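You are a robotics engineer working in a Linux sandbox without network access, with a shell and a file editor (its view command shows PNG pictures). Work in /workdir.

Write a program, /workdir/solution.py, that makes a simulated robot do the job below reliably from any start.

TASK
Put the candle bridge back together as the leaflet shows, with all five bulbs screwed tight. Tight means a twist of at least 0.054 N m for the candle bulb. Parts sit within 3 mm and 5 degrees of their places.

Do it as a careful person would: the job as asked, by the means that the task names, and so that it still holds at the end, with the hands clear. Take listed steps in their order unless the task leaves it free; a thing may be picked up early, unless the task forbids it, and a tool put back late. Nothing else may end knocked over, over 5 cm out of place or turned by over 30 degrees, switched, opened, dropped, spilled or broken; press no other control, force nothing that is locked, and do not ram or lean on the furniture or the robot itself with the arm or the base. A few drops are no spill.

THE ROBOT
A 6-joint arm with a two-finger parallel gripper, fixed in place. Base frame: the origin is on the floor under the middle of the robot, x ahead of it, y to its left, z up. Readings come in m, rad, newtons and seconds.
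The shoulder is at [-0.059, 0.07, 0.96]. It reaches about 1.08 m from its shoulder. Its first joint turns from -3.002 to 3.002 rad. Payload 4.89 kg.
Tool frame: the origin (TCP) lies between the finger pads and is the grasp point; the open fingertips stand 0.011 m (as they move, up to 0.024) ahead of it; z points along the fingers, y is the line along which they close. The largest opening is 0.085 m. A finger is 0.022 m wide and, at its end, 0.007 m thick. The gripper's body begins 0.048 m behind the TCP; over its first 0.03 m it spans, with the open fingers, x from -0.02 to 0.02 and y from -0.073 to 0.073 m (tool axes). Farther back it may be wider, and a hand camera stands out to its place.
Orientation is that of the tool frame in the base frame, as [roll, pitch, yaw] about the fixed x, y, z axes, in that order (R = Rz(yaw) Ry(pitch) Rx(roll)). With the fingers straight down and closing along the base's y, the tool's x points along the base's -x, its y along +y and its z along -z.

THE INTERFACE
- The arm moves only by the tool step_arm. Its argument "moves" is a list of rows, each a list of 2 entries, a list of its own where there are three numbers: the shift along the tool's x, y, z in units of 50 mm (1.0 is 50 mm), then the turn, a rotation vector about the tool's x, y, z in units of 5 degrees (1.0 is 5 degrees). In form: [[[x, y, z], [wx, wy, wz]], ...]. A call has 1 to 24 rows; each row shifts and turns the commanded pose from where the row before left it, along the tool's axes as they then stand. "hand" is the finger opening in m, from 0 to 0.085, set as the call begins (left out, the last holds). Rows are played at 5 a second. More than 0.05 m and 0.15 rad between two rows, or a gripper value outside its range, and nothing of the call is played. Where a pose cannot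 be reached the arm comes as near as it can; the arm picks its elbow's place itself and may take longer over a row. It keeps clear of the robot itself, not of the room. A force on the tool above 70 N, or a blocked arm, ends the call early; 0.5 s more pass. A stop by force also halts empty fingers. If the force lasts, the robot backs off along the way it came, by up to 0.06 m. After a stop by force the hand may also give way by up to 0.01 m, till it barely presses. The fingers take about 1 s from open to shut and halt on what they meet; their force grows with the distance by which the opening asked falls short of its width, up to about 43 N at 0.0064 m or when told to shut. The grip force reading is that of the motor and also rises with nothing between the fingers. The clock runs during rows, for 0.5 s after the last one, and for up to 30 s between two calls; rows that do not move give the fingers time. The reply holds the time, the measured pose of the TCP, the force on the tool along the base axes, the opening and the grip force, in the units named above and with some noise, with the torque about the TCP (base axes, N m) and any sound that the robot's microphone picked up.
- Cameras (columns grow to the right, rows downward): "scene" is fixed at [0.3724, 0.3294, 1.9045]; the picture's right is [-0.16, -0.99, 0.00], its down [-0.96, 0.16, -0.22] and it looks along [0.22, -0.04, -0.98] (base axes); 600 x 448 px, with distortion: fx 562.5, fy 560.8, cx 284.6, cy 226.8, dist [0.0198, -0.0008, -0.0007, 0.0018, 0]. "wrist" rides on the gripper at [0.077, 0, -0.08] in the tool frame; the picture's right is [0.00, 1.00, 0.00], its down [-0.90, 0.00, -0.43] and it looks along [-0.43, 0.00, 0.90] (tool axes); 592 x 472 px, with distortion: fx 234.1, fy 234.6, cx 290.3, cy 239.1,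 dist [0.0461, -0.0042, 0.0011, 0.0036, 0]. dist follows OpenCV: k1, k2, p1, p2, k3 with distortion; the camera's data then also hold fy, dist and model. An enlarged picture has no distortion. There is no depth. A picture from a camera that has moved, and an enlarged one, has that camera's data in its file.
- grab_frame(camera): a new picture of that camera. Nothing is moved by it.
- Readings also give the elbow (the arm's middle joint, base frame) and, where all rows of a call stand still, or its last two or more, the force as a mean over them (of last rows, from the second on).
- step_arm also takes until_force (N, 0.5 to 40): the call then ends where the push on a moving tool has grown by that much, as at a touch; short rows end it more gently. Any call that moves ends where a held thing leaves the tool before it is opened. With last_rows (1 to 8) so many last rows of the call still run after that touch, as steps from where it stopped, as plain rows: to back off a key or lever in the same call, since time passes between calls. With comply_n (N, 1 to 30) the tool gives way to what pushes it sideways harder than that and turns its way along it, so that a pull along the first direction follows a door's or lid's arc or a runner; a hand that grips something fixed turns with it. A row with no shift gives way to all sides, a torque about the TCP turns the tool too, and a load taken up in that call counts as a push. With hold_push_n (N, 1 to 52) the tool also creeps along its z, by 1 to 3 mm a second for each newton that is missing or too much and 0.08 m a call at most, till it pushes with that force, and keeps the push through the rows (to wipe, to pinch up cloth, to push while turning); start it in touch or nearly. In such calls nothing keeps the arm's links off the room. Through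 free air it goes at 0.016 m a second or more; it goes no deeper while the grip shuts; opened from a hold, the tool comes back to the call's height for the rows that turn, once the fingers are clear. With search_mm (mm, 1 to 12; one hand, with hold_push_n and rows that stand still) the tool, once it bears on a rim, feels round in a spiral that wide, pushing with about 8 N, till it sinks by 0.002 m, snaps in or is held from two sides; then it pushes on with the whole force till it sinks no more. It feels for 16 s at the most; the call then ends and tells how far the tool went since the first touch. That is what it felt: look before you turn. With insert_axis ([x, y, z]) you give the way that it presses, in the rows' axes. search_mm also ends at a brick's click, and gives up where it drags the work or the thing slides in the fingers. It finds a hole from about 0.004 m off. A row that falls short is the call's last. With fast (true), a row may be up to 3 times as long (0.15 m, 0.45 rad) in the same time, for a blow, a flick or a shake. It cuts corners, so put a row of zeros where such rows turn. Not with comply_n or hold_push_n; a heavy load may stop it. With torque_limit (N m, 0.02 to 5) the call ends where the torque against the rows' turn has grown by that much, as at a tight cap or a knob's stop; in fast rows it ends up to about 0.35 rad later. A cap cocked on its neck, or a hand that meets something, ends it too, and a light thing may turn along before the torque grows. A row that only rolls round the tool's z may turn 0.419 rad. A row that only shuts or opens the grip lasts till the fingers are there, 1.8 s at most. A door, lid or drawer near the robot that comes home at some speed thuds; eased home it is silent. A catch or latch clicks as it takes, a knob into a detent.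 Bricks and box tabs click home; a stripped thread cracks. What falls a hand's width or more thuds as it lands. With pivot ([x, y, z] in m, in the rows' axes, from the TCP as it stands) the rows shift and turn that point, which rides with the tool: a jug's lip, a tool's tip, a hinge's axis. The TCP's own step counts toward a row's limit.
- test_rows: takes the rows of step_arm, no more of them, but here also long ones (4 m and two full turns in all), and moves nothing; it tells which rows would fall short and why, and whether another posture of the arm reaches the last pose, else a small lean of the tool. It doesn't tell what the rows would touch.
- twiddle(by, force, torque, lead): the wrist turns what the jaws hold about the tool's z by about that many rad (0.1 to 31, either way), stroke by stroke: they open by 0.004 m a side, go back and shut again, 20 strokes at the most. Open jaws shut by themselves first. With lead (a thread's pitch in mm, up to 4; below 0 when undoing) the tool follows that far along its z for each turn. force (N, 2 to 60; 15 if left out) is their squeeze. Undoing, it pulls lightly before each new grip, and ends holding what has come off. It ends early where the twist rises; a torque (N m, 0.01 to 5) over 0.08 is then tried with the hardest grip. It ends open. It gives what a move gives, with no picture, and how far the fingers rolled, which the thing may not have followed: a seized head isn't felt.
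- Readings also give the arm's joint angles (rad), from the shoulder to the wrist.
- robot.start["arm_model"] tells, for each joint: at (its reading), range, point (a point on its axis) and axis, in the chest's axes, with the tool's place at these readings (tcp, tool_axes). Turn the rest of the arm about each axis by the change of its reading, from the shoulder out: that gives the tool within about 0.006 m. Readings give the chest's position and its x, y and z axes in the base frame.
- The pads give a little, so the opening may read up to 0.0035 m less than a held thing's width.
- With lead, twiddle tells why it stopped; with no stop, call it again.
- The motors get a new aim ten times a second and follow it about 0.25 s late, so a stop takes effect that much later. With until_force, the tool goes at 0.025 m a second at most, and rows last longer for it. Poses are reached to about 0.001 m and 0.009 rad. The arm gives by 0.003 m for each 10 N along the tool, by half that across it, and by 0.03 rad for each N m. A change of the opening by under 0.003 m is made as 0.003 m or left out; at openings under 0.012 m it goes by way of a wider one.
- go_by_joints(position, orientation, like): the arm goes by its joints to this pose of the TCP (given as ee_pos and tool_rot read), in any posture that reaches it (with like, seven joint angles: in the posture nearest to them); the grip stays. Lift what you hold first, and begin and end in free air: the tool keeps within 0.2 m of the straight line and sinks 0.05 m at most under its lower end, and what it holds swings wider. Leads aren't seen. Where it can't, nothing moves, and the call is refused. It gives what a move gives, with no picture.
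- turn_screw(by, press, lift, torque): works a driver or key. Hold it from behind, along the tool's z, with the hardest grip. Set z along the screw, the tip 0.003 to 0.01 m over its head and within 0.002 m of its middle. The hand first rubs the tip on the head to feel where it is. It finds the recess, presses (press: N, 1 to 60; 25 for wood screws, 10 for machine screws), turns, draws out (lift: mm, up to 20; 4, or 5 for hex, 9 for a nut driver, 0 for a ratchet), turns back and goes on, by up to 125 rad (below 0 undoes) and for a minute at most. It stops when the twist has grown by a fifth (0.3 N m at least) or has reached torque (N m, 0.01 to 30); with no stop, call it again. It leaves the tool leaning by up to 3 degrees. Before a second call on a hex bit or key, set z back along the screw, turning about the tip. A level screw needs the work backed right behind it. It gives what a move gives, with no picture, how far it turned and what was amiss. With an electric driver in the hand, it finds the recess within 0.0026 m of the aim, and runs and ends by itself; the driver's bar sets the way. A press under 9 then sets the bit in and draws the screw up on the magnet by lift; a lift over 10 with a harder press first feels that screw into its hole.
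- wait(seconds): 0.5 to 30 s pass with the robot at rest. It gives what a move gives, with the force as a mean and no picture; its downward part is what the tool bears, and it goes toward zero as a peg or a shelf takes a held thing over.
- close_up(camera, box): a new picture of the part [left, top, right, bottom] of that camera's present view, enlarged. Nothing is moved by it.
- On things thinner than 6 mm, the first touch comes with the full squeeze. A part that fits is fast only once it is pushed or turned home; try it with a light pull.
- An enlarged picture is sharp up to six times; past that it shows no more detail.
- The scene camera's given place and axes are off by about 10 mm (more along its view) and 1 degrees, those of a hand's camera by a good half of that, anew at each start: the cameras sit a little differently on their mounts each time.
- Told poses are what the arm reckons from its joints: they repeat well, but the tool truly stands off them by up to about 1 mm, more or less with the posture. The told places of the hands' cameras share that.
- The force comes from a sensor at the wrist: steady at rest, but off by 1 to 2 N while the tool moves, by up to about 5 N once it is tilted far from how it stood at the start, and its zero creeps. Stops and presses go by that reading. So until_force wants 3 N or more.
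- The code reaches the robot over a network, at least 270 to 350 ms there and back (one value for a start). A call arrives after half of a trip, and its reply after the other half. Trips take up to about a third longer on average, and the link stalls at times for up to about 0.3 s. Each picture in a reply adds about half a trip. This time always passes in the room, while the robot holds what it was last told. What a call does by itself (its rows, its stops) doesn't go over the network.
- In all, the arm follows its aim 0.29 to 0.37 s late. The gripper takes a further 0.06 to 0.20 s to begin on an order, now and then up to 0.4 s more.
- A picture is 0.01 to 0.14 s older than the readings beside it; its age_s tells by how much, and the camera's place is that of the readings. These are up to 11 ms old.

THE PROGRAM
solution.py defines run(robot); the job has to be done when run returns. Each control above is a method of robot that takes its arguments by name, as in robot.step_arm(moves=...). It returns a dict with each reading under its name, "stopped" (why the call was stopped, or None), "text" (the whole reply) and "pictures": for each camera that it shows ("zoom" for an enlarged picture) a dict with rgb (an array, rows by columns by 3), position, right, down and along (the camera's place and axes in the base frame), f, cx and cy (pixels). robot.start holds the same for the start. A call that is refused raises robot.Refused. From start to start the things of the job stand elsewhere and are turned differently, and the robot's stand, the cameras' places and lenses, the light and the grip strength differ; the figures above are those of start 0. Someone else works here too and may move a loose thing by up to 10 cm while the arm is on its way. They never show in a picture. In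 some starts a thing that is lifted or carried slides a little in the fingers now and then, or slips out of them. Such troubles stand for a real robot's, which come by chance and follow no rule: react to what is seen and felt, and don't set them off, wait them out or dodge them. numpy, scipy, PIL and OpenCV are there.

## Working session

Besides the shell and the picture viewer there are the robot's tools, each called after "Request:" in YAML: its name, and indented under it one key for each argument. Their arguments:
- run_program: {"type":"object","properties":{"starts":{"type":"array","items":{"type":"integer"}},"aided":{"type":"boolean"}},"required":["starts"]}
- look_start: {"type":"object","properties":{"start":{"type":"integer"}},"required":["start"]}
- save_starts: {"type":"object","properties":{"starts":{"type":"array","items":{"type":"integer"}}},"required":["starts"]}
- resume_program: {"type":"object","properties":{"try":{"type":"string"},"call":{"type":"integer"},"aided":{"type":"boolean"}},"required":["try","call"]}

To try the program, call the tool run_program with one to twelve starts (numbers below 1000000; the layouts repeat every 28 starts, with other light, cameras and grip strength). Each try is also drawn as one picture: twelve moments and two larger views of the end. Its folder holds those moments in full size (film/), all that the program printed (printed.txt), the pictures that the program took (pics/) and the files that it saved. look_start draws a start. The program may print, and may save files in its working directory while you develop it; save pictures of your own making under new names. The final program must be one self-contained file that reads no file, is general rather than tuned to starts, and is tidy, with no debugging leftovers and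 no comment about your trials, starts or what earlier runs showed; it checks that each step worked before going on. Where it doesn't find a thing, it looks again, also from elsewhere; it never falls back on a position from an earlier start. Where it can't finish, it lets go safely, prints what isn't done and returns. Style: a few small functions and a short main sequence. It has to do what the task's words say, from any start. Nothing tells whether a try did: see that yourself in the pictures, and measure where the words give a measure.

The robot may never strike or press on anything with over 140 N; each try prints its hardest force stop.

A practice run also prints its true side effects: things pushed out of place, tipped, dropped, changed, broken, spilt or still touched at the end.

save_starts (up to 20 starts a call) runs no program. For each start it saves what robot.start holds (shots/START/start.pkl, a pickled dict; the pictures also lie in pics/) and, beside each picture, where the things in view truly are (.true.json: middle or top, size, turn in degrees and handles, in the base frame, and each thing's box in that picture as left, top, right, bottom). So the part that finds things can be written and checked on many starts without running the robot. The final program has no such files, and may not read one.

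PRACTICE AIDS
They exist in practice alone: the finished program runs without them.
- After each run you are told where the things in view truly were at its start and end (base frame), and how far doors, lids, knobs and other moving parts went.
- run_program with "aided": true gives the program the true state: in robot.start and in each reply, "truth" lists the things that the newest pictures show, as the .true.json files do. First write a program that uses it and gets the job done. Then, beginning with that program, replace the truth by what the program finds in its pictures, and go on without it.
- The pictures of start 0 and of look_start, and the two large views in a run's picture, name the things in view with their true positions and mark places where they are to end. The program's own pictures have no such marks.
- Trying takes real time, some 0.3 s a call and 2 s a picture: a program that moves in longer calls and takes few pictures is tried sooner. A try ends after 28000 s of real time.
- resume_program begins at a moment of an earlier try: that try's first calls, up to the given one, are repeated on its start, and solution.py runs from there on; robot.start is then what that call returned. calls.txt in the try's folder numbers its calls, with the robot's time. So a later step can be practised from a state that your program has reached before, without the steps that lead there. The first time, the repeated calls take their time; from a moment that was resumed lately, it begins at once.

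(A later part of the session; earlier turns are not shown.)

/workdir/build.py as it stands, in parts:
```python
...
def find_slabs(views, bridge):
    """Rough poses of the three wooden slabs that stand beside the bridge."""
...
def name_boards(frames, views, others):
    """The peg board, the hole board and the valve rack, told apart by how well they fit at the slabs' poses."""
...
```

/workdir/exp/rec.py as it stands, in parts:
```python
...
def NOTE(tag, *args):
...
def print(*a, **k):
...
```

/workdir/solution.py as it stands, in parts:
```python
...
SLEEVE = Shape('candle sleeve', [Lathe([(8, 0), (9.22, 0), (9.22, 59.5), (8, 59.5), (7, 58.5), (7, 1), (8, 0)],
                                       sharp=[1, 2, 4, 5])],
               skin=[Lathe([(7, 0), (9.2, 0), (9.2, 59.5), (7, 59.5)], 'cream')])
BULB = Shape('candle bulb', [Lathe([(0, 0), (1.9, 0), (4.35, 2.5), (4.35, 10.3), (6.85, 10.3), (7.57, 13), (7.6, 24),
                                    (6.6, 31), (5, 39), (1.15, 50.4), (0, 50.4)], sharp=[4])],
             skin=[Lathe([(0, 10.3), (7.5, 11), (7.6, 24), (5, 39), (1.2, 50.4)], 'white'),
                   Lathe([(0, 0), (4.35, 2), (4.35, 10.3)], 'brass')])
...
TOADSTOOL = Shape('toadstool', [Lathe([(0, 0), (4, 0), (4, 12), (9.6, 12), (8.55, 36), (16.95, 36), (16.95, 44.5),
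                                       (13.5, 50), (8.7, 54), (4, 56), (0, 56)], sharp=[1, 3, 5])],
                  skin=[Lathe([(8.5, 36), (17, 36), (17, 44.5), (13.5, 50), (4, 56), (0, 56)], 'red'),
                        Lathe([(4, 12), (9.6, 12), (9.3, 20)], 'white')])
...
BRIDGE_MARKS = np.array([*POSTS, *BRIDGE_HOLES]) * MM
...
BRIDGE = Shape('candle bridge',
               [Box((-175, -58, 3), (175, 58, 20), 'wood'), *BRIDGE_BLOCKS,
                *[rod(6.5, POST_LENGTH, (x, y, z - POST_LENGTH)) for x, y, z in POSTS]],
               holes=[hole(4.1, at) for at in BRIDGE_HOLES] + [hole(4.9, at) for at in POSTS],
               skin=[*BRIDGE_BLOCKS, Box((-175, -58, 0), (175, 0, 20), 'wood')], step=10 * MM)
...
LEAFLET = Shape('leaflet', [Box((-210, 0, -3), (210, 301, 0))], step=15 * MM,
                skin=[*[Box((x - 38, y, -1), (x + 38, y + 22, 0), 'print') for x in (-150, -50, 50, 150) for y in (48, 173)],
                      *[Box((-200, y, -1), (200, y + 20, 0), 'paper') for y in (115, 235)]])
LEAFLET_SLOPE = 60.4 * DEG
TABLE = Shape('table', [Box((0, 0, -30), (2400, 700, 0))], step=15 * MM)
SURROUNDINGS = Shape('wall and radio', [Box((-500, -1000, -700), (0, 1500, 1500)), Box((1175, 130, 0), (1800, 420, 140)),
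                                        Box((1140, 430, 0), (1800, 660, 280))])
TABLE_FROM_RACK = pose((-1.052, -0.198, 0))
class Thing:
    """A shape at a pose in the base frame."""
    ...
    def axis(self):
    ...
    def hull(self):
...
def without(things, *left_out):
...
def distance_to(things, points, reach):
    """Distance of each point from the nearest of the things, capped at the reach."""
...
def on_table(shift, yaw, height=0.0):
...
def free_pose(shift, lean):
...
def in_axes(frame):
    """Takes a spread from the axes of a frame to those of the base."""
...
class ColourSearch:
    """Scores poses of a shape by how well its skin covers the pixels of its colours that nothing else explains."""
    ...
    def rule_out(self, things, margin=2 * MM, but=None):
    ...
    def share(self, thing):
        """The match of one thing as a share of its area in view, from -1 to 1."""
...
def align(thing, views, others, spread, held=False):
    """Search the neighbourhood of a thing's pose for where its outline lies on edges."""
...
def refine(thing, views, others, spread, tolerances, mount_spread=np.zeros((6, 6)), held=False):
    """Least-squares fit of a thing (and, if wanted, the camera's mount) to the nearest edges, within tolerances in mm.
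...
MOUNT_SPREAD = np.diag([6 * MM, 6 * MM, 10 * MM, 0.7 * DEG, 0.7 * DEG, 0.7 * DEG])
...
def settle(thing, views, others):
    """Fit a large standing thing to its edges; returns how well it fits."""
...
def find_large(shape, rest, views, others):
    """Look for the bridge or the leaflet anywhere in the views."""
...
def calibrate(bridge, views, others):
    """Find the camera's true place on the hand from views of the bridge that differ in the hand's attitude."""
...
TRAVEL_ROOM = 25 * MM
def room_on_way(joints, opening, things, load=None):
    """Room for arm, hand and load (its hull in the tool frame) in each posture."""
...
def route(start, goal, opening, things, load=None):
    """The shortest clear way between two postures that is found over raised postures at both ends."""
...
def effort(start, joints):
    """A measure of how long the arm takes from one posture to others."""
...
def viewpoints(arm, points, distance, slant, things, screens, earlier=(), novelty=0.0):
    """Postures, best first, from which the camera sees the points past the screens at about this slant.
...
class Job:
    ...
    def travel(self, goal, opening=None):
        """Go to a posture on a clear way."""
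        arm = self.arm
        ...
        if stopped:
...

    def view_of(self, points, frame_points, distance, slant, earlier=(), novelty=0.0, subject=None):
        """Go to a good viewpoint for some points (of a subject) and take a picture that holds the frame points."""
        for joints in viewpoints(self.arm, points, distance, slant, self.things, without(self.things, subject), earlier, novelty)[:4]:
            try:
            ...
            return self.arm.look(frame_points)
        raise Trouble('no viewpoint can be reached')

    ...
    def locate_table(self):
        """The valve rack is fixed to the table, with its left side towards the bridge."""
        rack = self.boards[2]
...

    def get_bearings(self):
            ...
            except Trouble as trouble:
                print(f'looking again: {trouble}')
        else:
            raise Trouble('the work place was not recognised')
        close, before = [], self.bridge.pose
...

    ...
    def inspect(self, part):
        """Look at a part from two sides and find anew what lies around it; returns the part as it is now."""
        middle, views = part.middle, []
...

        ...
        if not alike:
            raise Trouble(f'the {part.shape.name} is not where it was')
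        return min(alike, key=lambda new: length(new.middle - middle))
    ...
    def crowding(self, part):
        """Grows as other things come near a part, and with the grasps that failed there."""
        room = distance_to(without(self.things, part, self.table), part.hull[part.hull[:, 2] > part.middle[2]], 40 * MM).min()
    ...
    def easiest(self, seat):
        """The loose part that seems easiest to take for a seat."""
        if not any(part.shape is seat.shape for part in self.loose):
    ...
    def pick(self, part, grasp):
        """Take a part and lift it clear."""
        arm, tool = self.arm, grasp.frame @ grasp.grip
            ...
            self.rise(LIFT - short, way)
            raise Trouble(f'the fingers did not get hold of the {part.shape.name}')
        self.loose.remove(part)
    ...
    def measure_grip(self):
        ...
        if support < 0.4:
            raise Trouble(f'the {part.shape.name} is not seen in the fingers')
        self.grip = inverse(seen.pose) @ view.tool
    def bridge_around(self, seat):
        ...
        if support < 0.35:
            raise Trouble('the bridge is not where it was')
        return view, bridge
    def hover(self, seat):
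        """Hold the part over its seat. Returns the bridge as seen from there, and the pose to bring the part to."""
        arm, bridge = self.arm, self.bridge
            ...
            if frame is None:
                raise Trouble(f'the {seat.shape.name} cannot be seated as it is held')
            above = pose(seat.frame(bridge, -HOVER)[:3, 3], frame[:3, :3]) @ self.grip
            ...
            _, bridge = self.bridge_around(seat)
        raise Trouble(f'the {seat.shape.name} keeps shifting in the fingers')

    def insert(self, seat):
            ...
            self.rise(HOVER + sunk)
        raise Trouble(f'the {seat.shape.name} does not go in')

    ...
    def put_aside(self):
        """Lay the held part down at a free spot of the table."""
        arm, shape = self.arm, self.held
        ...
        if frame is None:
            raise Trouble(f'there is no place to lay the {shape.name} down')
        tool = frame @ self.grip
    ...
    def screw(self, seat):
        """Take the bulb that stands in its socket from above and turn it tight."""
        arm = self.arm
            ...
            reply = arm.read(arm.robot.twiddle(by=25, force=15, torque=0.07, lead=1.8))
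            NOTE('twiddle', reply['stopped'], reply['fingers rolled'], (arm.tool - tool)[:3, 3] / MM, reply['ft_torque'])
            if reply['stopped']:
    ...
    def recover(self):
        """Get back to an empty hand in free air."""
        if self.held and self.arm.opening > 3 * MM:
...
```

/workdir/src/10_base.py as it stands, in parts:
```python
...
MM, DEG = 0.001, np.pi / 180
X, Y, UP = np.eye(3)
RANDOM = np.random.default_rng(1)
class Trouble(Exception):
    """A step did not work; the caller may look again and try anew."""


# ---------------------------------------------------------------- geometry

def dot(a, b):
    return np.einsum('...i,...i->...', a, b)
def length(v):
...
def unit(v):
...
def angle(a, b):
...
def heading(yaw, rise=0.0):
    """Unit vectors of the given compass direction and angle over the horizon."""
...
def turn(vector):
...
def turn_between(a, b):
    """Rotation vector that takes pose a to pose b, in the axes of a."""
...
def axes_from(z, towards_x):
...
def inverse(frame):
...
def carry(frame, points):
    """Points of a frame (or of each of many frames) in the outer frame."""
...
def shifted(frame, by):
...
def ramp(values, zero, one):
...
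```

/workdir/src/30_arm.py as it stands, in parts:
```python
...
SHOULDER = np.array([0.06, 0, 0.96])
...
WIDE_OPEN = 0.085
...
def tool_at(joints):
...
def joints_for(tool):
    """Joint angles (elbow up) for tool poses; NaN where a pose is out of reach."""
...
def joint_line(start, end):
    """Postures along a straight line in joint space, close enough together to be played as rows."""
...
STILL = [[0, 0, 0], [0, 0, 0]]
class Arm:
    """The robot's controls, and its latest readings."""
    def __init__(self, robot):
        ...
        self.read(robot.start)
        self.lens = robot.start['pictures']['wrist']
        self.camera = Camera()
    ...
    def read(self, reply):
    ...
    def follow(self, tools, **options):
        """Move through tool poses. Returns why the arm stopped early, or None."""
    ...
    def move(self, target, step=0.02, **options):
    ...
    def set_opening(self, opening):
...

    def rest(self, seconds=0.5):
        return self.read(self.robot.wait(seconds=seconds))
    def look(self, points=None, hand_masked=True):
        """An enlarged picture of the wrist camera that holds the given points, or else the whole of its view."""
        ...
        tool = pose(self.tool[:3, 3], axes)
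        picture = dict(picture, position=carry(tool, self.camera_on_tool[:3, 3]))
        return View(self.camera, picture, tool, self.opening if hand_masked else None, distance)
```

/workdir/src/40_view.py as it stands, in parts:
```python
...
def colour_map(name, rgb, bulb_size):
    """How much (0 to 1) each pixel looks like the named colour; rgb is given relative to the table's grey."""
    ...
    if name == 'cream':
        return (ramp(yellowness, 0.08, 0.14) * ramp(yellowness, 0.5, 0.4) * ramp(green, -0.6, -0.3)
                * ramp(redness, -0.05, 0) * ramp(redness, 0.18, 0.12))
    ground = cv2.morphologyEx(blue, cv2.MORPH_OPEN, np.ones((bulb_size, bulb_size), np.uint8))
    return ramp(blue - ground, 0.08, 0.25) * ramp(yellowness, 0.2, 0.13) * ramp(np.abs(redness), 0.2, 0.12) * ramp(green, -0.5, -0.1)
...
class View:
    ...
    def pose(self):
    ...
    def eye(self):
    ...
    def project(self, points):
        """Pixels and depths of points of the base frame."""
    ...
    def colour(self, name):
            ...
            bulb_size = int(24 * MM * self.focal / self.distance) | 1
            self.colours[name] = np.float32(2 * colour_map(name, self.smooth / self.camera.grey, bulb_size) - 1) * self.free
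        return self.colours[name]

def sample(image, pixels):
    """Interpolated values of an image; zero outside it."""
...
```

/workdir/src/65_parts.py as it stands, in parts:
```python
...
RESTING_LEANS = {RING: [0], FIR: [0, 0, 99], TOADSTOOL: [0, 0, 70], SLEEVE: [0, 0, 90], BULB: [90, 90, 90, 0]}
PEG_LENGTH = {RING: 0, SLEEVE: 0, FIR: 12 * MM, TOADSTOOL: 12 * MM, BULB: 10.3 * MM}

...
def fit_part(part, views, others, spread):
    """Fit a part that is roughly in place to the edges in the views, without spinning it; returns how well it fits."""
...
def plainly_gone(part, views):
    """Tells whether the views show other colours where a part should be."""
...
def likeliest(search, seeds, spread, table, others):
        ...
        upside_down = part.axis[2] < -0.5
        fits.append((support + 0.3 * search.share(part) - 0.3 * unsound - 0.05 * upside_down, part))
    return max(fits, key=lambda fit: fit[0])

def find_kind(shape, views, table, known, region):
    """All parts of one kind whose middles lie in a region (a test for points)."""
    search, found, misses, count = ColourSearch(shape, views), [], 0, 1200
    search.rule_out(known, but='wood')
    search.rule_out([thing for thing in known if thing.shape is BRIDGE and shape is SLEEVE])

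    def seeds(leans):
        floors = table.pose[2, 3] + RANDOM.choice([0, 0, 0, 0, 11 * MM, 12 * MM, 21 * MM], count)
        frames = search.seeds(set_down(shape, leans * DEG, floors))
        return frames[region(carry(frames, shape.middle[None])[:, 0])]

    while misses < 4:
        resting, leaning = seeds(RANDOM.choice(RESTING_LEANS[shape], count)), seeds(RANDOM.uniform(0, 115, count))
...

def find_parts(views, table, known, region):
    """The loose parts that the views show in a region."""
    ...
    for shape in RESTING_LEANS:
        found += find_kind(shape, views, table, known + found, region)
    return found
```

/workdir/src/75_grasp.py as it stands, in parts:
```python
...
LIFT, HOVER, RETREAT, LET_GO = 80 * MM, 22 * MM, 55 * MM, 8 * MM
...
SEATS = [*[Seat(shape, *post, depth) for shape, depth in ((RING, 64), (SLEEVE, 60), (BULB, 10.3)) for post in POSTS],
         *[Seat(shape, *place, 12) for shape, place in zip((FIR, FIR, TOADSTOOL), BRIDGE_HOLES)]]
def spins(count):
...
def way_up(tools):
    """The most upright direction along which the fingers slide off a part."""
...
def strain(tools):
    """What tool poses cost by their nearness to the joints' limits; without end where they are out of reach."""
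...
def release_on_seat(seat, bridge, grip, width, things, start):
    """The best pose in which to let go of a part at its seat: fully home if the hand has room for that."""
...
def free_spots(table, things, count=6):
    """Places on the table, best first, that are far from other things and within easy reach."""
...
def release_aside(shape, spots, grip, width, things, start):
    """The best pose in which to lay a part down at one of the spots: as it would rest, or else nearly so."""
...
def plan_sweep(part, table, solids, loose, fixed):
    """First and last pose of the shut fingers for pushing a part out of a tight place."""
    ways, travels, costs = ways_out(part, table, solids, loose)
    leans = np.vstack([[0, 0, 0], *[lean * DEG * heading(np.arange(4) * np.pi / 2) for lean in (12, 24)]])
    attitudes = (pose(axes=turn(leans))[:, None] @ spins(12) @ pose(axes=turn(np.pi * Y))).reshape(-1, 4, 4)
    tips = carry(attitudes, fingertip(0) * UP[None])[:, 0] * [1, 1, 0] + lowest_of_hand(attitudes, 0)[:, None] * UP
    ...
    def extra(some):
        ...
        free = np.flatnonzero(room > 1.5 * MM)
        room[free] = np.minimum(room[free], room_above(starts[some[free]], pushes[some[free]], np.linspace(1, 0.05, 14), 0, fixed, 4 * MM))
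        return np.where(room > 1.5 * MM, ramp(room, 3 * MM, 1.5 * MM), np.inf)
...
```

View /tmp/a.png

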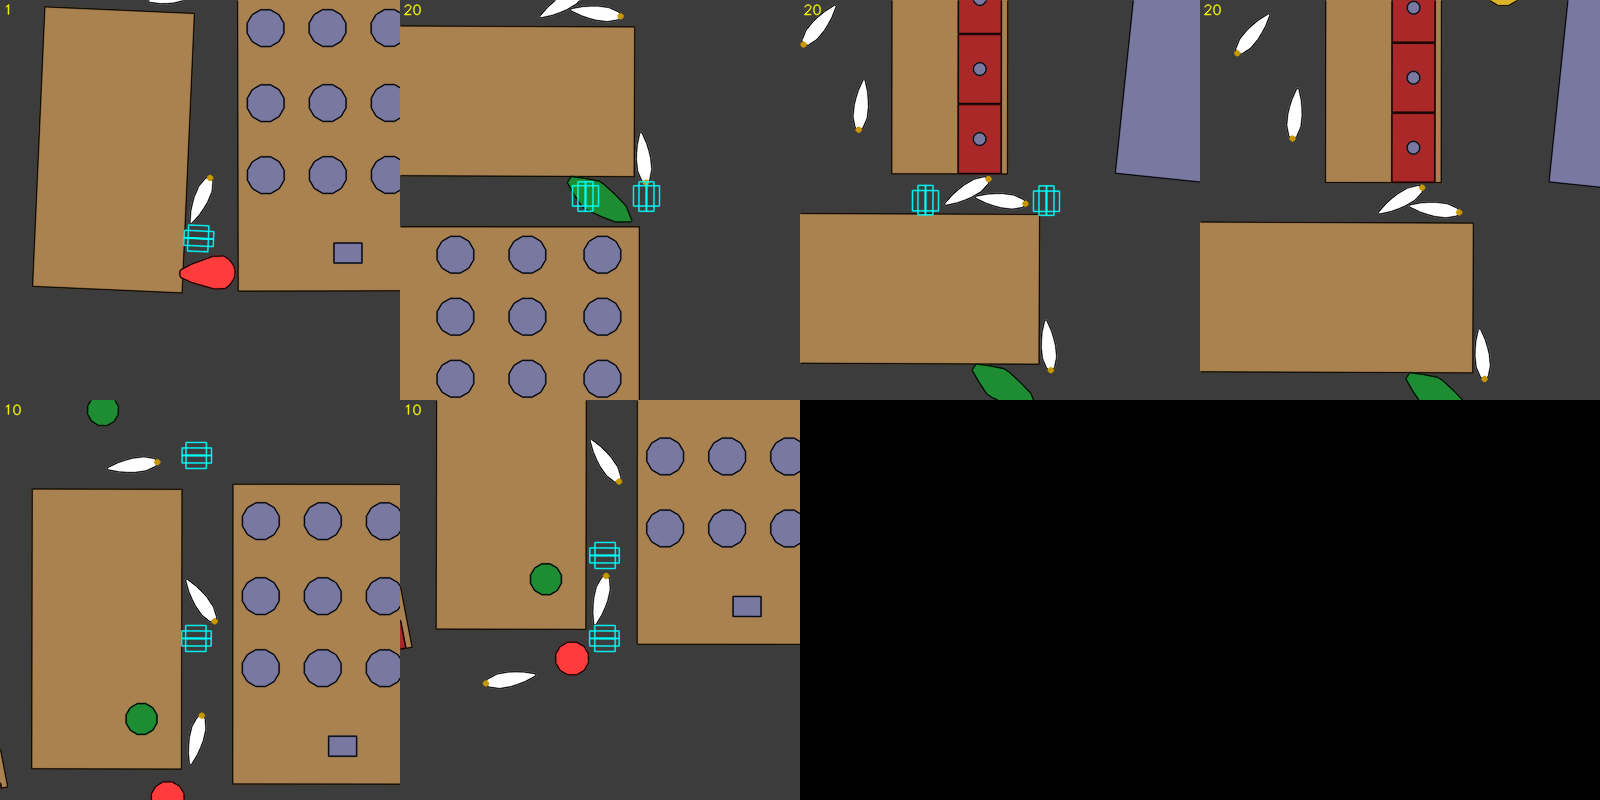

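```bash
cd /workdir; python3 - <<'P'
def sub(f,a,b):
    s=open(f).read(); assert s.count(a)==1,(f,a,s.count(a)); open(f,'w').write(s.replace(a,b))
g='src/75_grasp.py'
sub(g,"np.linspace(1, 0.05, 14), 0, fixed, 4 * MM))","np.linspace(1, 0.05, 14), 0, fixed + standing, 4 * MM))")
sub(g,"    ways, travels, costs = ways_out(part, table, solids, loose)\n","    ways, travels, costs = ways_out(part, table, solids, loose)\n    standing = [other for other in loose if other.axis[2] > 0.9]\n")
sub('src/40_view.py','''            self.colours[name] = np.float32(2 * colour_map(name, self.smooth / self.camera.grey, bulb_size) - 1) * self.free
''','''            likeness = colour_map(name, self.smooth / self.camera.grey, bulb_size)
            self.colours[name] = np.float32(2 * likeness - 1) * self.free
''')
sub('src/40_view.py','''        return (ramp(yellowness, 0.08, 0.14) * ramp(yellowness, 0.5, 0.4) * ramp(green, -0.6, -0.3)
                * ramp(redness, -0.05, 0) * ramp(redness, 0.18, 0.12))
''','''        lit = ramp(yellowness, 0.08, 0.14) * ramp(yellowness, 0.5, 0.4) * ramp(green, -0.6, -0.3)
        return np.maximum(lit * ramp(redness, -0.05, 0) * ramp(redness, 0.18, 0.12), 0.4 * colour_map('wood', rgb, bulb_size))
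''')
f='src/65_parts.py'
sub(f,"fits.append((support + 0.3 * search.share(part) - 0.3 * unsound - 0.05 * upside_down, part))","fits.append((support + 0.3 * search.share(part) - 0.3 * unsound - 0.12 * upside_down, part))")
sub(f,'''def find_kind(shape, views, table, known, region):
    """All parts of one kind whose middles lie in a region (a test for points)."""
    search, found, misses, count = ColourSearch(shape, views), [], 0, 1200
    search.rule_out(known, but='wood')
    search.rule_out([thing for thing in known if thing.shape is BRIDGE and shape is SLEEVE])

    def seeds(leans):
        floors = table.pose[2, 3] + RANDOM.choice([0, 0, 0, 0, 11 * MM, 12 * MM, 21 * MM], count)
''','''def find_kind(shape, views, table, known, region, thorough):
    """All parts of one kind whose middles lie in a region (a test for points); a thorough search includes the bridge."""
    search, found, misses, count = ColourSearch(shape, views), [], 0, 3000 if thorough else 1200
    bridges = [thing for thing in known if thing.shape is BRIDGE]
    search.rule_out(without(known, *bridges) if thorough and shape is not TOADSTOOL else known, but='wood')
    search.rule_out(bridges if shape is SLEEVE and not thorough else [])

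    def seeds(leans):
        floors = table.pose[2, 3] + RANDOM.choice(FLOORS + BLOCK_TOPS if thorough else FLOORS, count) * MM
''')
sub(f,"while misses < 4:","while misses < (10 if thorough else 4):")
sub(f,"def find_parts(views, table, known, region):","def find_parts(views, table, known, region, thorough=False):")
sub(f,"known + found, region)","known + found, region, thorough)")
sub(f,"PEG_LENGTH = {","FLOORS, BLOCK_TOPS = [0, 0, 0, 0, 11, 12, 21], [21, 45, 72, 99]\nPEG_LENGTH = {")
P
cat > src/80_job.py <<'E'

# ---------------------------------------------------------------- knowing the table

TABLE_HEIGHT_GUESS = 0.74


def box_corners(middle, half):
    return middle + np.array(list(itertools.product((-1, 1), repeat=3))) * half


def table_grey(views, aim):
    """The colour in which the camera shows the bare table."""
    around = aim + 0.35 * np.sqrt(RANDOM.random((3000, 1))) * heading(RANDOM.uniform(0, 2 * np.pi, 3000))
    colours = np.vstack([sample(view.smooth * view.free[..., None], view.project(around)[0]) for view in views])
    colours = colours[colours.min(1) > 5]
    tint = np.ptp(np.log(colours), axis=1)
    return np.median(colours[tint < np.median(tint)], 0)


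class Workplace:
    """The arm together with what it knows of the table, and its ways of finding that out."""

    def __init__(self, robot):
        self.arm = Arm(robot)
        self.bridge = self.table = self.leaflet = self.held = None
        self.boards, self.furniture, self.loose, self.filled = [], [], [], []
        self.grip = np.eye(4)

    def seated(self, bridge, but=None):
        return [Thing(seat.shape, seat.frame(bridge)) for seat in self.filled if seat != but]

    @property
    def solids(self):
        return [self.bridge, *self.boards, self.leaflet, *self.seated(self.bridge)]

    @property
    def fixed(self):
        return self.solids + self.furniture

    @property
    def things(self):
        return self.fixed + self.loose

    def travel(self, goal, opening=None):
        """Go to a posture on a clear way."""
        arm = self.arm
        load = self.held and carry(inverse(self.grip), self.held.hull)
        rows = route(arm.joints, goal, max(arm.opening, opening or 0), self.things, load)
        stopped = arm.follow(tool_at(rows), **({} if opening is None else {'hand': opening}))
        if stopped:
            raise Trouble(stopped)

    def view_of(self, points, frame_points, distance, slant, earlier=(), novelty=0.0, subject=None):
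        """Go to a good viewpoint for some points (of a subject) and take a picture that holds the frame points."""
        screens = without(self.things, subject)
        for joints in viewpoints(self.arm, points, distance, slant * DEG, self.things, screens, earlier, novelty)[:4]:
            try:
                self.travel(joints, WIDE_OPEN)
            except Trouble:
                continue
            return self.arm.look(frame_points)
        raise Trouble('no viewpoint can be reached')

    def overview(self, aim, turned):
        """Three wide views from high over a place."""
        arm = self.arm
        bearing = np.arctan2(*(aim - SHOULDER)[1::-1]) + turned
        ahead, left = heading(bearing), heading(bearing + np.pi / 2)
        middle = (SHOULDER + ahead * np.clip(length((aim - SHOULDER)[:2]) - 0.06, 0.4, 0.62)) * [1, 1, 0]
        height = aim[2] + 0.45
        arm.move(shifted(arm.tool, (height - arm.tool[2, 3]) * UP), 0.04, hand=WIDE_OPEN)
        views = []
        for side in np.array([1, 0, -1]) * np.copysign(0.27, (arm.tool[:3, 3] - middle) @ left):
            goal = joints_for(pose(middle + side * left + height * UP, axes_from(-UP, -ahead)))
            if np.isfinite(goal[0]):
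                arm.follow(tool_at(joint_line(arm.joints, goal)))
                views.append(arm.look())
        return views

    def find_fixtures(self):
        """Find bridge, boards and leaflet in wide views of the place that the room's camera is aimed at."""
        scene, views = self.arm.robot.start['pictures']['scene'], []
        aim = scene['position'] + np.array(scene['along']) * (TABLE_HEIGHT_GUESS - scene['position'][2]) / scene['along'][2]
        for turned in 0, 0.5, -0.5:
            views += self.overview(aim, turned)
            self.arm.camera.grey = table_grey(views, aim)
            try:
                self.bridge = find_large(BRIDGE, pose(aim[2] * UP), views, [])
                refine(self.bridge, views, [], on_table(10 * MM, 3 * DEG, 10 * MM), (4, 3, 2, 2), MOUNT_SPREAD)
                self.boards = name_boards(find_slabs(views, self.bridge), views, [self.bridge])
                leaning = pose(self.bridge.pose[2, 3] * UP, turn(X * LEAFLET_SLOPE))
                self.leaflet = find_large(LEAFLET, leaning, views, [self.bridge, *self.boards])
                return views
            except Trouble as trouble:
                print(f'looking again: {trouble}')
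        raise Trouble('the work place was not recognised')

    def locate_table(self):
        """The valve rack is fixed to the table, with its left side towards the bridge."""
        rack = self.boards[2]
        if carry(inverse(rack.pose), self.bridge.middle)[0] > 0:
            rack.pose = rack.pose @ pose(axes=turn(np.pi * UP))
        frame = rack.pose @ TABLE_FROM_RACK
        frame[2, 3] = self.bridge.pose[2, 3]
        self.table = Thing(TABLE, frame)
        self.furniture = [self.table, Thing(SURROUNDINGS, frame)]

    def bridge_views(self, distances_and_slants):
        """Views of the whole bridge from different sides, with the hand turned differently."""
        marks, outline, views = carry(self.bridge.pose, BRIDGE_MARKS) + 25 * MM * UP, self.bridge.hull, []
        for distance, slant in distances_and_slants:
            views.append(self.view_of(marks, outline + 0.1 * (outline - self.bridge.middle), distance, slant, views, 1.0))
        return views

    def table_views(self, columns=3, rows=2, distance=0.42, slant=5):
        """Views that cover the table's working part, patch by patch."""
        views, half = [], np.array([0.5 / columns + 0.025, 0.25 / rows + 0.035, 0.02])
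        for column in range(columns):
            for row in range(rows)[::-1 if column % 2 else 1]:
                middle = np.array([0.02 + (column + 0.5) / columns, 0.01 + 0.5 * (row + 0.5) / rows, 0.03])
                patch = carry(self.table.pose, box_corners(middle, half))
                views.append(self.view_of((patch + patch.mean(0)) / 2, patch, distance, slant, views[-1:] if slant > 20 else ()))
        return views

    def get_bearings(self):
        """Find the large things, calibrate the camera on the bridge, measure them again and find the parts."""
        wide = self.find_fixtures()
        self.locate_table()
        before = self.bridge.pose
        close = self.bridge_views([(0.33, 10), (0.28, 40), (0.4, 40), (0.28, 40), (0.33, 25), (0.28, 40)])
        calibrate(self.bridge, close, [self.leaflet])
        for thing in *self.boards, self.leaflet, *self.furniture:
            thing.pose = self.bridge.pose @ inverse(before) @ thing.pose
        settle(self.leaflet, wide + close, [self.bridge])
        views = self.table_views()
        self.boards = name_boards([board.pose for board in self.boards], views, [self.bridge, self.leaflet])
        self.locate_table()
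        self.loose = find_parts(close + views, self.table, self.solids, self.on_the_table)

    def on_the_table(self, points):
        local = carry(inverse(self.table.pose), points)
        return np.all((local > [0, -0.015, -0.01]) & (local < [1.15, 0.7, 0.25]), -1)

    def survey(self, thorough):
        """Find everything anew; a thorough survey looks more closely, and from the sides."""
        views = self.table_views(4, 3, 0.3, 25) if thorough else self.table_views()
        screens = [self.leaflet, *self.boards]
        if refine(self.bridge, views, self.solids, on_table(2 * MM, 0.5 * DEG), (2, 1.5, 1)) < 0.5:
            self.bridge = find_large(BRIDGE, pose(self.table.pose[2, 3] * UP), views, screens[:1])
            self.bridge.pose[2, 3] = self.table.pose[2, 3]
        for thing in screens:
            if refine(thing, views, self.solids, on_table(2 * MM, 0.5 * DEG), (2, 1.5, 1)) < 0.4:
                settle(thing, views, self.solids)
        views += self.bridge_views([(0.3, 35), (0.3, 35)])
        self.loose = find_parts(views, self.table, self.solids, self.on_the_table, thorough)
        NOTE('survey', thorough, self.loose)

    def inspect(self, part):
        """Look at a part from two sides and find anew what lies around it; returns the part as it is now."""
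        middle, views = part.middle, []
        for slant in 20, 35:
            frame_points = box_corners(middle, np.array([0.07, 0.07, 0.03]))
            views.append(self.view_of(part.hull[::5], frame_points, 0.25, slant, views, subject=part))
        for thing in self.bridge, *self.boards:
            refine(thing, views, self.things, on_table(1 * MM, 0.2 * DEG), (2, 1, 0.7))

        def near(points):
            return self.on_the_table(points) & (length((points - middle)[..., :2]) < 70 * MM)

        before = [old for old in self.loose if near(old.middle)]
        rest = without(self.loose, *before)
        on_bridge = self.bridge.distance(part.hull, 5 * MM).min() < 3 * MM and middle[2] > self.table.pose[2, 3] + 22 * MM
        found = find_parts(views, self.table, self.solids + rest, near, on_bridge)
        hidden = [old for old in without(before, part) if not plainly_gone(old, views)
                  and all(length(new.middle - old.middle) > 20 * MM for new in found if new.shape is old.shape)]
        self.loose = rest + found + hidden
        NOTE('inspect', part, found, hidden)
        alike = [new for new in found if new.shape is part.shape]
        if not alike:
            raise Trouble(f'the {part.shape.name} is not where it was')
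        return min(alike, key=lambda new: length(new.middle - middle))

    def measure_grip(self):
        """See how the held part sits in the fingers: as it was taken, unless the picture plainly shows a slide."""
        arm, fits = self.arm, []
        part = Thing(self.held, arm.tool @ inverse(self.grip))
        view = arm.look(part.middle + 1.4 * (part.hull - part.middle), hand_masked=False)
        for shift, lean, doubt in (0.7, 1.5, 0), (2, 4, 0.05), (5, 10, 0.12), (5, 10, 0.12):
            spread = np.diag([shift * MM, 0.3 * MM, shift * MM, 1 * DEG, lean * DEG, 1 * DEG]) @ in_axes(view.tool)
            seen = Thing(part.shape, part.pose)
            support = fit_part(seen, [view], [], spread)
            fits.append((support - doubt - ramp(length(seen.middle - part.middle), 2 * MM, 0.1), seen))
        merit, seen = max(fits, key=lambda fit: fit[0])
        NOTE('held', seen, np.array([fit[0] for fit in fits]), (seen.middle - part.middle) @ view.tool[:3, :3] / MM, angle(seen.axis, part.axis) / DEG)
        if merit < 0.4:
            raise Trouble(f'the {part.shape.name} is not seen in the fingers')
        self.grip = inverse(seen.pose) @ view.tool

    def bridge_in(self, view):
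        """Follow the bridge if it has slid. Returns it as it seems to stand from the posture of this view."""
        fits = []
        for reach in 0.5, 2, 5:
            bridge = Thing(BRIDGE, self.bridge.pose)
            screens = self.seated(bridge) + self.loose + ([Thing(self.held, view.tool @ inverse(self.grip))] if self.held else [])
            align(bridge, [view], screens, on_table(reach * MM, 0.2 * reach * DEG))
            fits.append((refine(bridge, [view], screens, on_table(1 * MM, 0.3 * DEG), (1.5, 1, 0.7)) - 0.02 * reach, bridge))
            if fits[-1][0] > 0.72:
                break
        support, bridge = max(fits, key=lambda fit: fit[0])
        NOTE('slid', np.array([fit[0] for fit in fits]), (bridge.middle - self.bridge.middle) / MM)
        if support < 0.35:
            raise Astray('the bridge is not where it was')
        self.bridge.pose = bridge.pose
        refine(bridge, [view], screens, free_pose(0.7 * MM, 0.15 * DEG), (1, 0.6, 0.5))
        NOTE('bridge', bridge)
        return bridge

    def surroundings(self, seat):
        """Corners of the space around a seat that a picture of it should hold."""
        return box_corners(seat.frame(self.bridge, min(seat.depth, 30) * MM)[:3, 3], np.array([0.06, 0.06, 0.05]))

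    def height_in(self, seat, view, bridge):
        """How far over its home a view shows the part in a seat; None if it shows none."""
        part, screens = Thing(seat.shape, seat.frame(bridge)), [bridge, *self.seated(bridge, seat), *self.loose]
        spread, fits = np.diag([0.4 * MM, 0.4 * MM, 2 * MM, 1.5 * DEG, 1.5 * DEG, 0]), []
        for height in np.arange(0, seat.depth - 1, 5) * MM:
            part = Thing(seat.shape, seat.frame(bridge, seat.depth * MM - height))
            fits.append((fit_part(part, [view], screens, spread), part))
            if fits[-1][0] > 0.8:
                break
        support, part = max(fits, key=lambda fit: fit[0])
        off = part.pose[:3, 3] - seat.frame(bridge)[:3, 3]
        NOTE('sits', part, support, off / MM, angle(part.axis, bridge.axis) / DEG)
        return off[2] if support > 0.55 and length(off[:2]) < 2.5 * MM else None


# ---------------------------------------------------------------- the job

SCREW_HEIGHT, SET_IN, THREAD_PITCH = 32 * MM, 5 * MM, 1.8
TWIST = 0.07
HOME = 2.2 * MM


class Job(Workplace):
    """Handling of the parts."""

    def __init__(self, robot):
        super().__init__(robot)
        self.failed, self.tight = [], []

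    # ---- choosing what to take

    def grasp_for_seat(self, part, seat):
        others = without(self.things, part)
        return plan_grasp(part, others, True, lambda grip, width: release_on_seat(
            seat, self.bridge, grip, width, others, self.arm.tool)[1], self.failed)

    def grasp_to_move(self, part):
        others, spots = without(self.things, part), free_spots(self.table, self.things)
        return plan_grasp(part, others, False, lambda grip, width: release_aside(
            part.shape, spots, grip, width, others, self.arm.tool)[1], self.failed)

    def sweep_for(self, part):
        return plan_sweep(part, self.table, self.solids, without(self.loose, part), self.fixed)

    def failures_at(self, part):
        return sum(length(tool[:3, 3] - part.middle) < 50 * MM for tool in self.failed)

    def crowding(self, part):
        """Grows as other things come near a part, and with the grasps that failed there."""
        room = distance_to(without(self.things, part, self.table), part.hull[part.hull[:, 2] > part.middle[2]], 40 * MM).min()
        return self.failures_at(part) - room / (50 * MM)

    def easiest(self, seat):
        """The loose part that seems easiest to take for a seat."""
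        parts = sorted((part for part in self.loose if part.shape is seat.shape), key=self.crowding)
        if not parts:
            raise Astray(f'no {seat.shape.name} is in view')
        for plan in functools.partial(self.grasp_for_seat, seat=seat), self.grasp_to_move, self.sweep_for:
            for part in parts if len(parts) > 1 else ():
                if plan(part):
                    return part
        return parts[0]

    # ---- taking and moving parts

    def rise(self, height, way=UP):
        stopped = self.arm.move(shifted(self.arm.tool, height * way), 0.015, until_force=20)
        if stopped:
            raise Trouble(stopped)

    def descend(self, tool, way, heights, force):
        """Come in along a way to a tool pose, through these heights (mm) over it; stop at a touch."""
        return self.arm.follow(shifted(tool, np.array(heights)[:, None] * MM * way), until_force=force)

    def pick(self, part, grasp):
        """Take a part and lift it clear."""
        arm, tool = self.arm, grasp.frame @ grasp.grip
        way = way_up(tool)
        self.failed.append(tool)
        self.travel(joints_for(shifted(tool, LIFT * way)), grasp.opening)
        seen = Thing(part.shape, grasp.frame)
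        view = arm.look(seen.middle + 1.5 * (seen.hull - seen.middle))
        support = fit_part(seen, [view], without(self.things, part), on_table(2 * MM, 3 * DEG * length(part.axis[:2])))
        NOTE('pre', seen, support, (seen.middle - part.middle) / MM)
        if support < 0.4:
            raise Trouble(f'the {part.shape.name} is not where it was')
        tool = seen.pose @ grasp.grip
        stopped = self.descend(tool, way, [65, 45, 25, 12, 8, 5, 2.5, 0], 8)
        short = length(arm.tool[:3, 3] - tool[:3, 3])
        if short < 3 * MM:
            arm.set_opening(0)
        NOTE('grip', stopped, short / MM, arm.opening / MM, grasp.width / MM, arm.force)
        grip = inverse(seen.pose) @ arm.tool
        got = short < 3 * MM and -4.5 * MM < arm.opening - grasp.width < 2.5 * MM
        if not got or self.descend(arm.tool, way, [3, 7, 12], 15):
            arm.set_opening(grasp.opening)
            self.rise(LIFT - short, way)
            raise Trouble(f'the fingers did not get hold of the {part.shape.name}')
        self.loose.remove(part)
        self.held, self.grip = part.shape, grip
        self.rise(LIFT - 12 * MM, way)
        self.check_hold()
        self.failed.pop()

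    def check_hold(self):
        if self.arm.opening < 3 * MM:
            name, self.held = self.held.name, None
            raise Astray(f'the {name} has slipped out of the fingers')

    def let_go(self, rise):
        self.check_hold()
        self.arm.set_opening(self.arm.opening + LET_GO)
        self.held = None
        self.rise(rise)

    def put_aside(self):
        """Lay the held part down at a free spot of the table."""
        arm, shape = self.arm, self.held
        frame, _ = release_aside(shape, free_spots(self.table, self.things), self.grip, arm.opening, self.things, arm.tool)
        if frame is None:
            raise Trouble(f'there is no place to lay the {shape.name} down')
        tool = frame @ self.grip
        self.travel(joints_for(shifted(tool, LIFT * UP)))
        stopped = self.descend(tool, UP, [55, 30, 15, 10, 7, 5, 2.5, 0], 5)
        NOTE('aside', Thing(shape, frame), stopped, (arm.tool - tool)[:3, 3] / MM, arm.force)
        self.let_go(LIFT)
        self.loose.append(Thing(shape, frame))

    def sweep(self, part, start, end):
        """Push a part out of a tight place with the shut fingers."""
        arm = self.arm
        self.failed.append(start)
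        self.travel(joints_for(shifted(start, LIFT * UP)), 0)
        stopped = self.descend(start, UP, [55, 30, 15, 8, 4, 0], 6) or arm.move(end, 0.008, until_force=10)
        pushed = arm.tool[:3, 3] - start[:3, 3]
        NOTE('sweep', stopped, pushed / MM, (end - start)[:3, 3] / MM, arm.force)
        arm.move(shifted(arm.tool, -min(3 * MM, length(pushed[:2])) * unit(end[:3, 3] - start[:3, 3])))
        self.rise(LIFT)
        part.pose = shifted(part.pose, pushed * [1, 1, 0] * ramp(length(pushed[:2]), 0, 30 * MM))

    def bring_into_open(self, part):
        """Lay a part that cannot be seated from where it lies somewhere else; or push it there; or clear its neighbour."""
        neighbours = sorted(without(self.loose, part), key=lambda other: length(other.middle - part.middle))
        for thing in [part] + [other for other in neighbours if length(other.middle - part.middle) < 90 * MM]:
            grasp = self.failures_at(thing) % 4 < 3 and self.grasp_to_move(thing)
            if grasp:
                NOTE('plan', grasp)
                self.pick(thing, grasp)
                return self.put_aside()
            sweep = self.sweep_for(thing)
            if sweep:
                return self.sweep(thing, *sweep)
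        self.failed.append(part.pose)
        raise Astray(f'the {part.shape.name} cannot be got at')

    # ---- seating parts

    def hover(self, seat):
        """Hold the part over its seat. Returns the bridge as seen from there, and the pose to bring the part to."""
        arm, bridge = self.arm, self.bridge
        for round_ in range(5):
            frame, _ = release_on_seat(seat, bridge, self.grip, arm.opening, self.things, arm.tool)
            if frame is None:
                raise Trouble(f'the {seat.shape.name} cannot be seated as it is held')
            above = pose(seat.frame(bridge, -HOVER)[:3, 3], frame[:3, :3]) @ self.grip
            if round_ and length(turn_between(arm.tool, above)) < 12 * DEG and length((above - arm.tool)[:3, 3]) < 15 * MM:
                return bridge, frame
            self.travel(joints_for(above))
            self.check_hold()
            self.measure_grip()
            bridge = self.bridge_in(arm.look(self.surroundings(seat)))
        raise Trouble(f'the {seat.shape.name} keeps shifting in the fingers')

    def lower(self, seat, bridge, frame):
        """Lower the held part towards a pose in its seat, feeling for the way if it meets the rim; tells if it went in."""
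        arm, up = self.arm, bridge.axis
        entry = pose(seat.frame(bridge, 0)[:3, 3], frame[:3, :3]) @ self.grip
        depth = length(frame[:3, 3] - seat.frame(bridge, 0)[:3, 3]) / MM + (3 if seat.shape is BULB else 0)
        heights = [12, 7, 4.5, 2.2, 0, *np.linspace(-2.2, -depth, int(depth / 5) + 2)]
        touched = self.descend(entry, up, heights, 6)
        sunk = (entry[:3, 3] - arm.tool[:3, 3]) @ up
        NOTE('insert', touched, sunk / MM, depth, (arm.tool - entry)[:2, 3] / MM, arm.force)
        self.check_hold()
        if touched and abs(sunk) < 3.5 * MM:
            reply = arm.feel(-up)
            sunk = (entry[:3, 3] - arm.tool[:3, 3]) @ up
            NOTE('feel', reply['stopped'], sunk / MM, (arm.tool - entry)[:2, 3] / MM, arm.force)
            self.check_hold()
        if touched and 3 * MM < sunk < 7.5 * MM if seat.shape is BULB else sunk > 7 * MM:
            return True
        self.rise(HOVER + sunk)
        return False

    def insert(self, seat):
        """Bring the held part into its seat and let go of it."""
        if not any(self.lower(seat, *self.hover(seat)) for _ in range(4)):
            raise Trouble(f'the {seat.shape.name} does not go in')
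        self.let_go(seat.depth * MM + RETREAT)
        self.filled.append(seat)

    def check_seat(self, seat, expected=0.0):
        """How far over its home the part stands in a seat. If that is not as expected, other sides are looked from."""
        views, heights = [self.arm.look(self.surroundings(seat))], []
        while True:
            heights.append(self.height_in(seat, views[-1], self.bridge_in(views[-1])))
            if heights[-1] is not None and abs(heights[-1] - expected) < HOME:
                return heights[-1]
            if len(views) == 3:
                break
            part = next(thing for thing, filled in zip(self.seated(self.bridge), self.filled) if filled == seat)
            views.append(self.view_of(part.hull[::5] + 5 * MM * UP, self.surroundings(seat), 0.22, 45, views))
        if heights.count(None) > 1:
            self.filled.remove(seat)
            raise Astray(f'the {seat.shape.name} is not in its seat')
        return np.median([height for height in heights if height is not None])

    def twiddle(self, by, torque=TWIST):
        reply = self.arm.read(self.arm.robot.twiddle(by=by, force=15, torque=torque, lead=np.copysign(THREAD_PITCH, by)))
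        NOTE('twiddle', reply['stopped'], reply['fingers rolled'], self.arm.tool[2, 3] / MM, reply['ft_torque'])
        return reply['stopped'] or ''

    def screw(self, seat):
        """Take the bulb that stands in its socket from above and turn it tight."""
        arm = self.arm
        tools = seat.frame(self.bridge, -SCREW_HEIGHT) @ spins(24) @ pose(axes=turn(np.pi * Y))
        tool = tools[np.argmin(strain(tools) + effort(arm.joints, np.nan_to_num(joints_for(tools))))]
        self.travel(joints_for(shifted(tool, RETREAT * UP)), 30 * MM)
        tool[:3, 3] = seat.frame(self.bridge_in(arm.look(self.surroundings(seat))), -SCREW_HEIGHT)[:3, 3]
        stopped = self.descend(tool, UP, [40, 25, 12, 4, 0], 8)
        for _ in range(4):
            stopped = stopped or self.twiddle(25)
        arm.set_opening(30 * MM)
        self.rise(RETREAT)
        if self.check_seat(seat) > HOME or 'twist' not in stopped:
            raise Trouble(f'the bulb is not tight: {stopped}')
        self.tight.append(seat)

    def done(self, seat):
        return seat in (self.tight if seat.shape is BULB else self.filled)

    def work_on(self, seat):
        """Take one step towards having a seat filled."""
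        if seat in self.filled:
            self.check_seat(seat, seat.depth * MM - SET_IN)
            return self.screw(seat)
        part = self.inspect(self.easiest(seat))
        grasp = self.failures_at(part) % 4 < 2 and self.grasp_for_seat(part, seat)
        if not grasp:
            return self.bring_into_open(part)
        NOTE('plan', grasp)
        self.pick(part, grasp)
        self.insert(seat)
        if seat.shape is not BULB and self.check_seat(seat) > HOME:
            raise Trouble(f'the {seat.shape.name} is not home')

    def free_hand(self):
        """Get back to an empty hand in free air."""
        if room_on_way(self.arm.joints[None], self.arm.opening, self.things)[0] < 0.8 * TRAVEL_ROOM or self.held:
            self.rise(LIFT)
        if self.held:
            self.check_hold()
            self.put_aside()

    def fill(self, seat):
        """Work on a seat until it is done; after a trouble, free the hand and, if something is astray, look around."""
        trouble, surveys = None, 0
        for _ in range(16):
            try:
                if trouble:
                    self.free_hand()
                if isinstance(trouble, Astray):
                    surveys += 1
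                    self.survey(thorough=surveys > 1)
                trouble = None
                self.work_on(seat)
            except Trouble as new:
                print(f'{seat}: {new}')
                trouble = new
            if self.done(seat):
                return
            if surveys > 3:
                break
        raise Trouble(f'giving up on the {seat}')


def run(robot):
    job = Job(robot)
    job.get_bearings()
    for seat in SEATS:
        job.fill(seat)
E
python3 - <<'P'
def sub(f,a,b):
    s=open(f).read(); assert s.count(a)==1,(f,a,s.count(a)); open(f,'w').write(s.replace(a,b))
sub('/workdir/src/10_base.py','''try anew."""
''','''try anew."""


class Astray(Trouble):
    """Something is not where it is thought to be; the whole table needs another look."""
''')
sub('/workdir/src/30_arm.py','''    def rest(self''','''    def feel(self, way):
        """Press the held part along a way and feel round in a spiral till it sinks in."""
        return self.read(self.robot.step_arm(moves=[STILL], hold_push_n=6, search_mm=4, insert_axis=(way @ self.tool[:3, :3]).tolist()))

    def rest(self''')
P
cat > exp/e10.py <<'E'
SEATS[:] = [SEATS[k] for k in (1, 6, 11, 15, 17)]
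_lower = Job.lower; SEEN = set()
def lower(self, seat, bridge, frame):
    if seat not in SEEN:
        SEEN.add(seat); off = (3.5 if seat.shape is BULB else 2.5) * MM * heading(RANDOM.uniform(0, 7)); NOTE('OFF', off / MM)
        bridge = Thing(BRIDGE, shifted(bridge.pose, off)); frame = shifted(frame, off)
    return _lower(self, seat, bridge, frame)
Job.lower = lower
_feel = Arm.feel
def feel(self, way):
    t = self.rest()['t']; r = _feel(self, way); open('feel.txt', 'a').write('%.1f %s\n' % (r['t'] - t, r['text'].split('ee_pos')[0])); return r
Arm.feel = feel
E
tools/build.sh exp/e10.py exp/rec.py; python3 -m pyflakes solution.py 2>/dev/null | head
```

```text
(no output)
```

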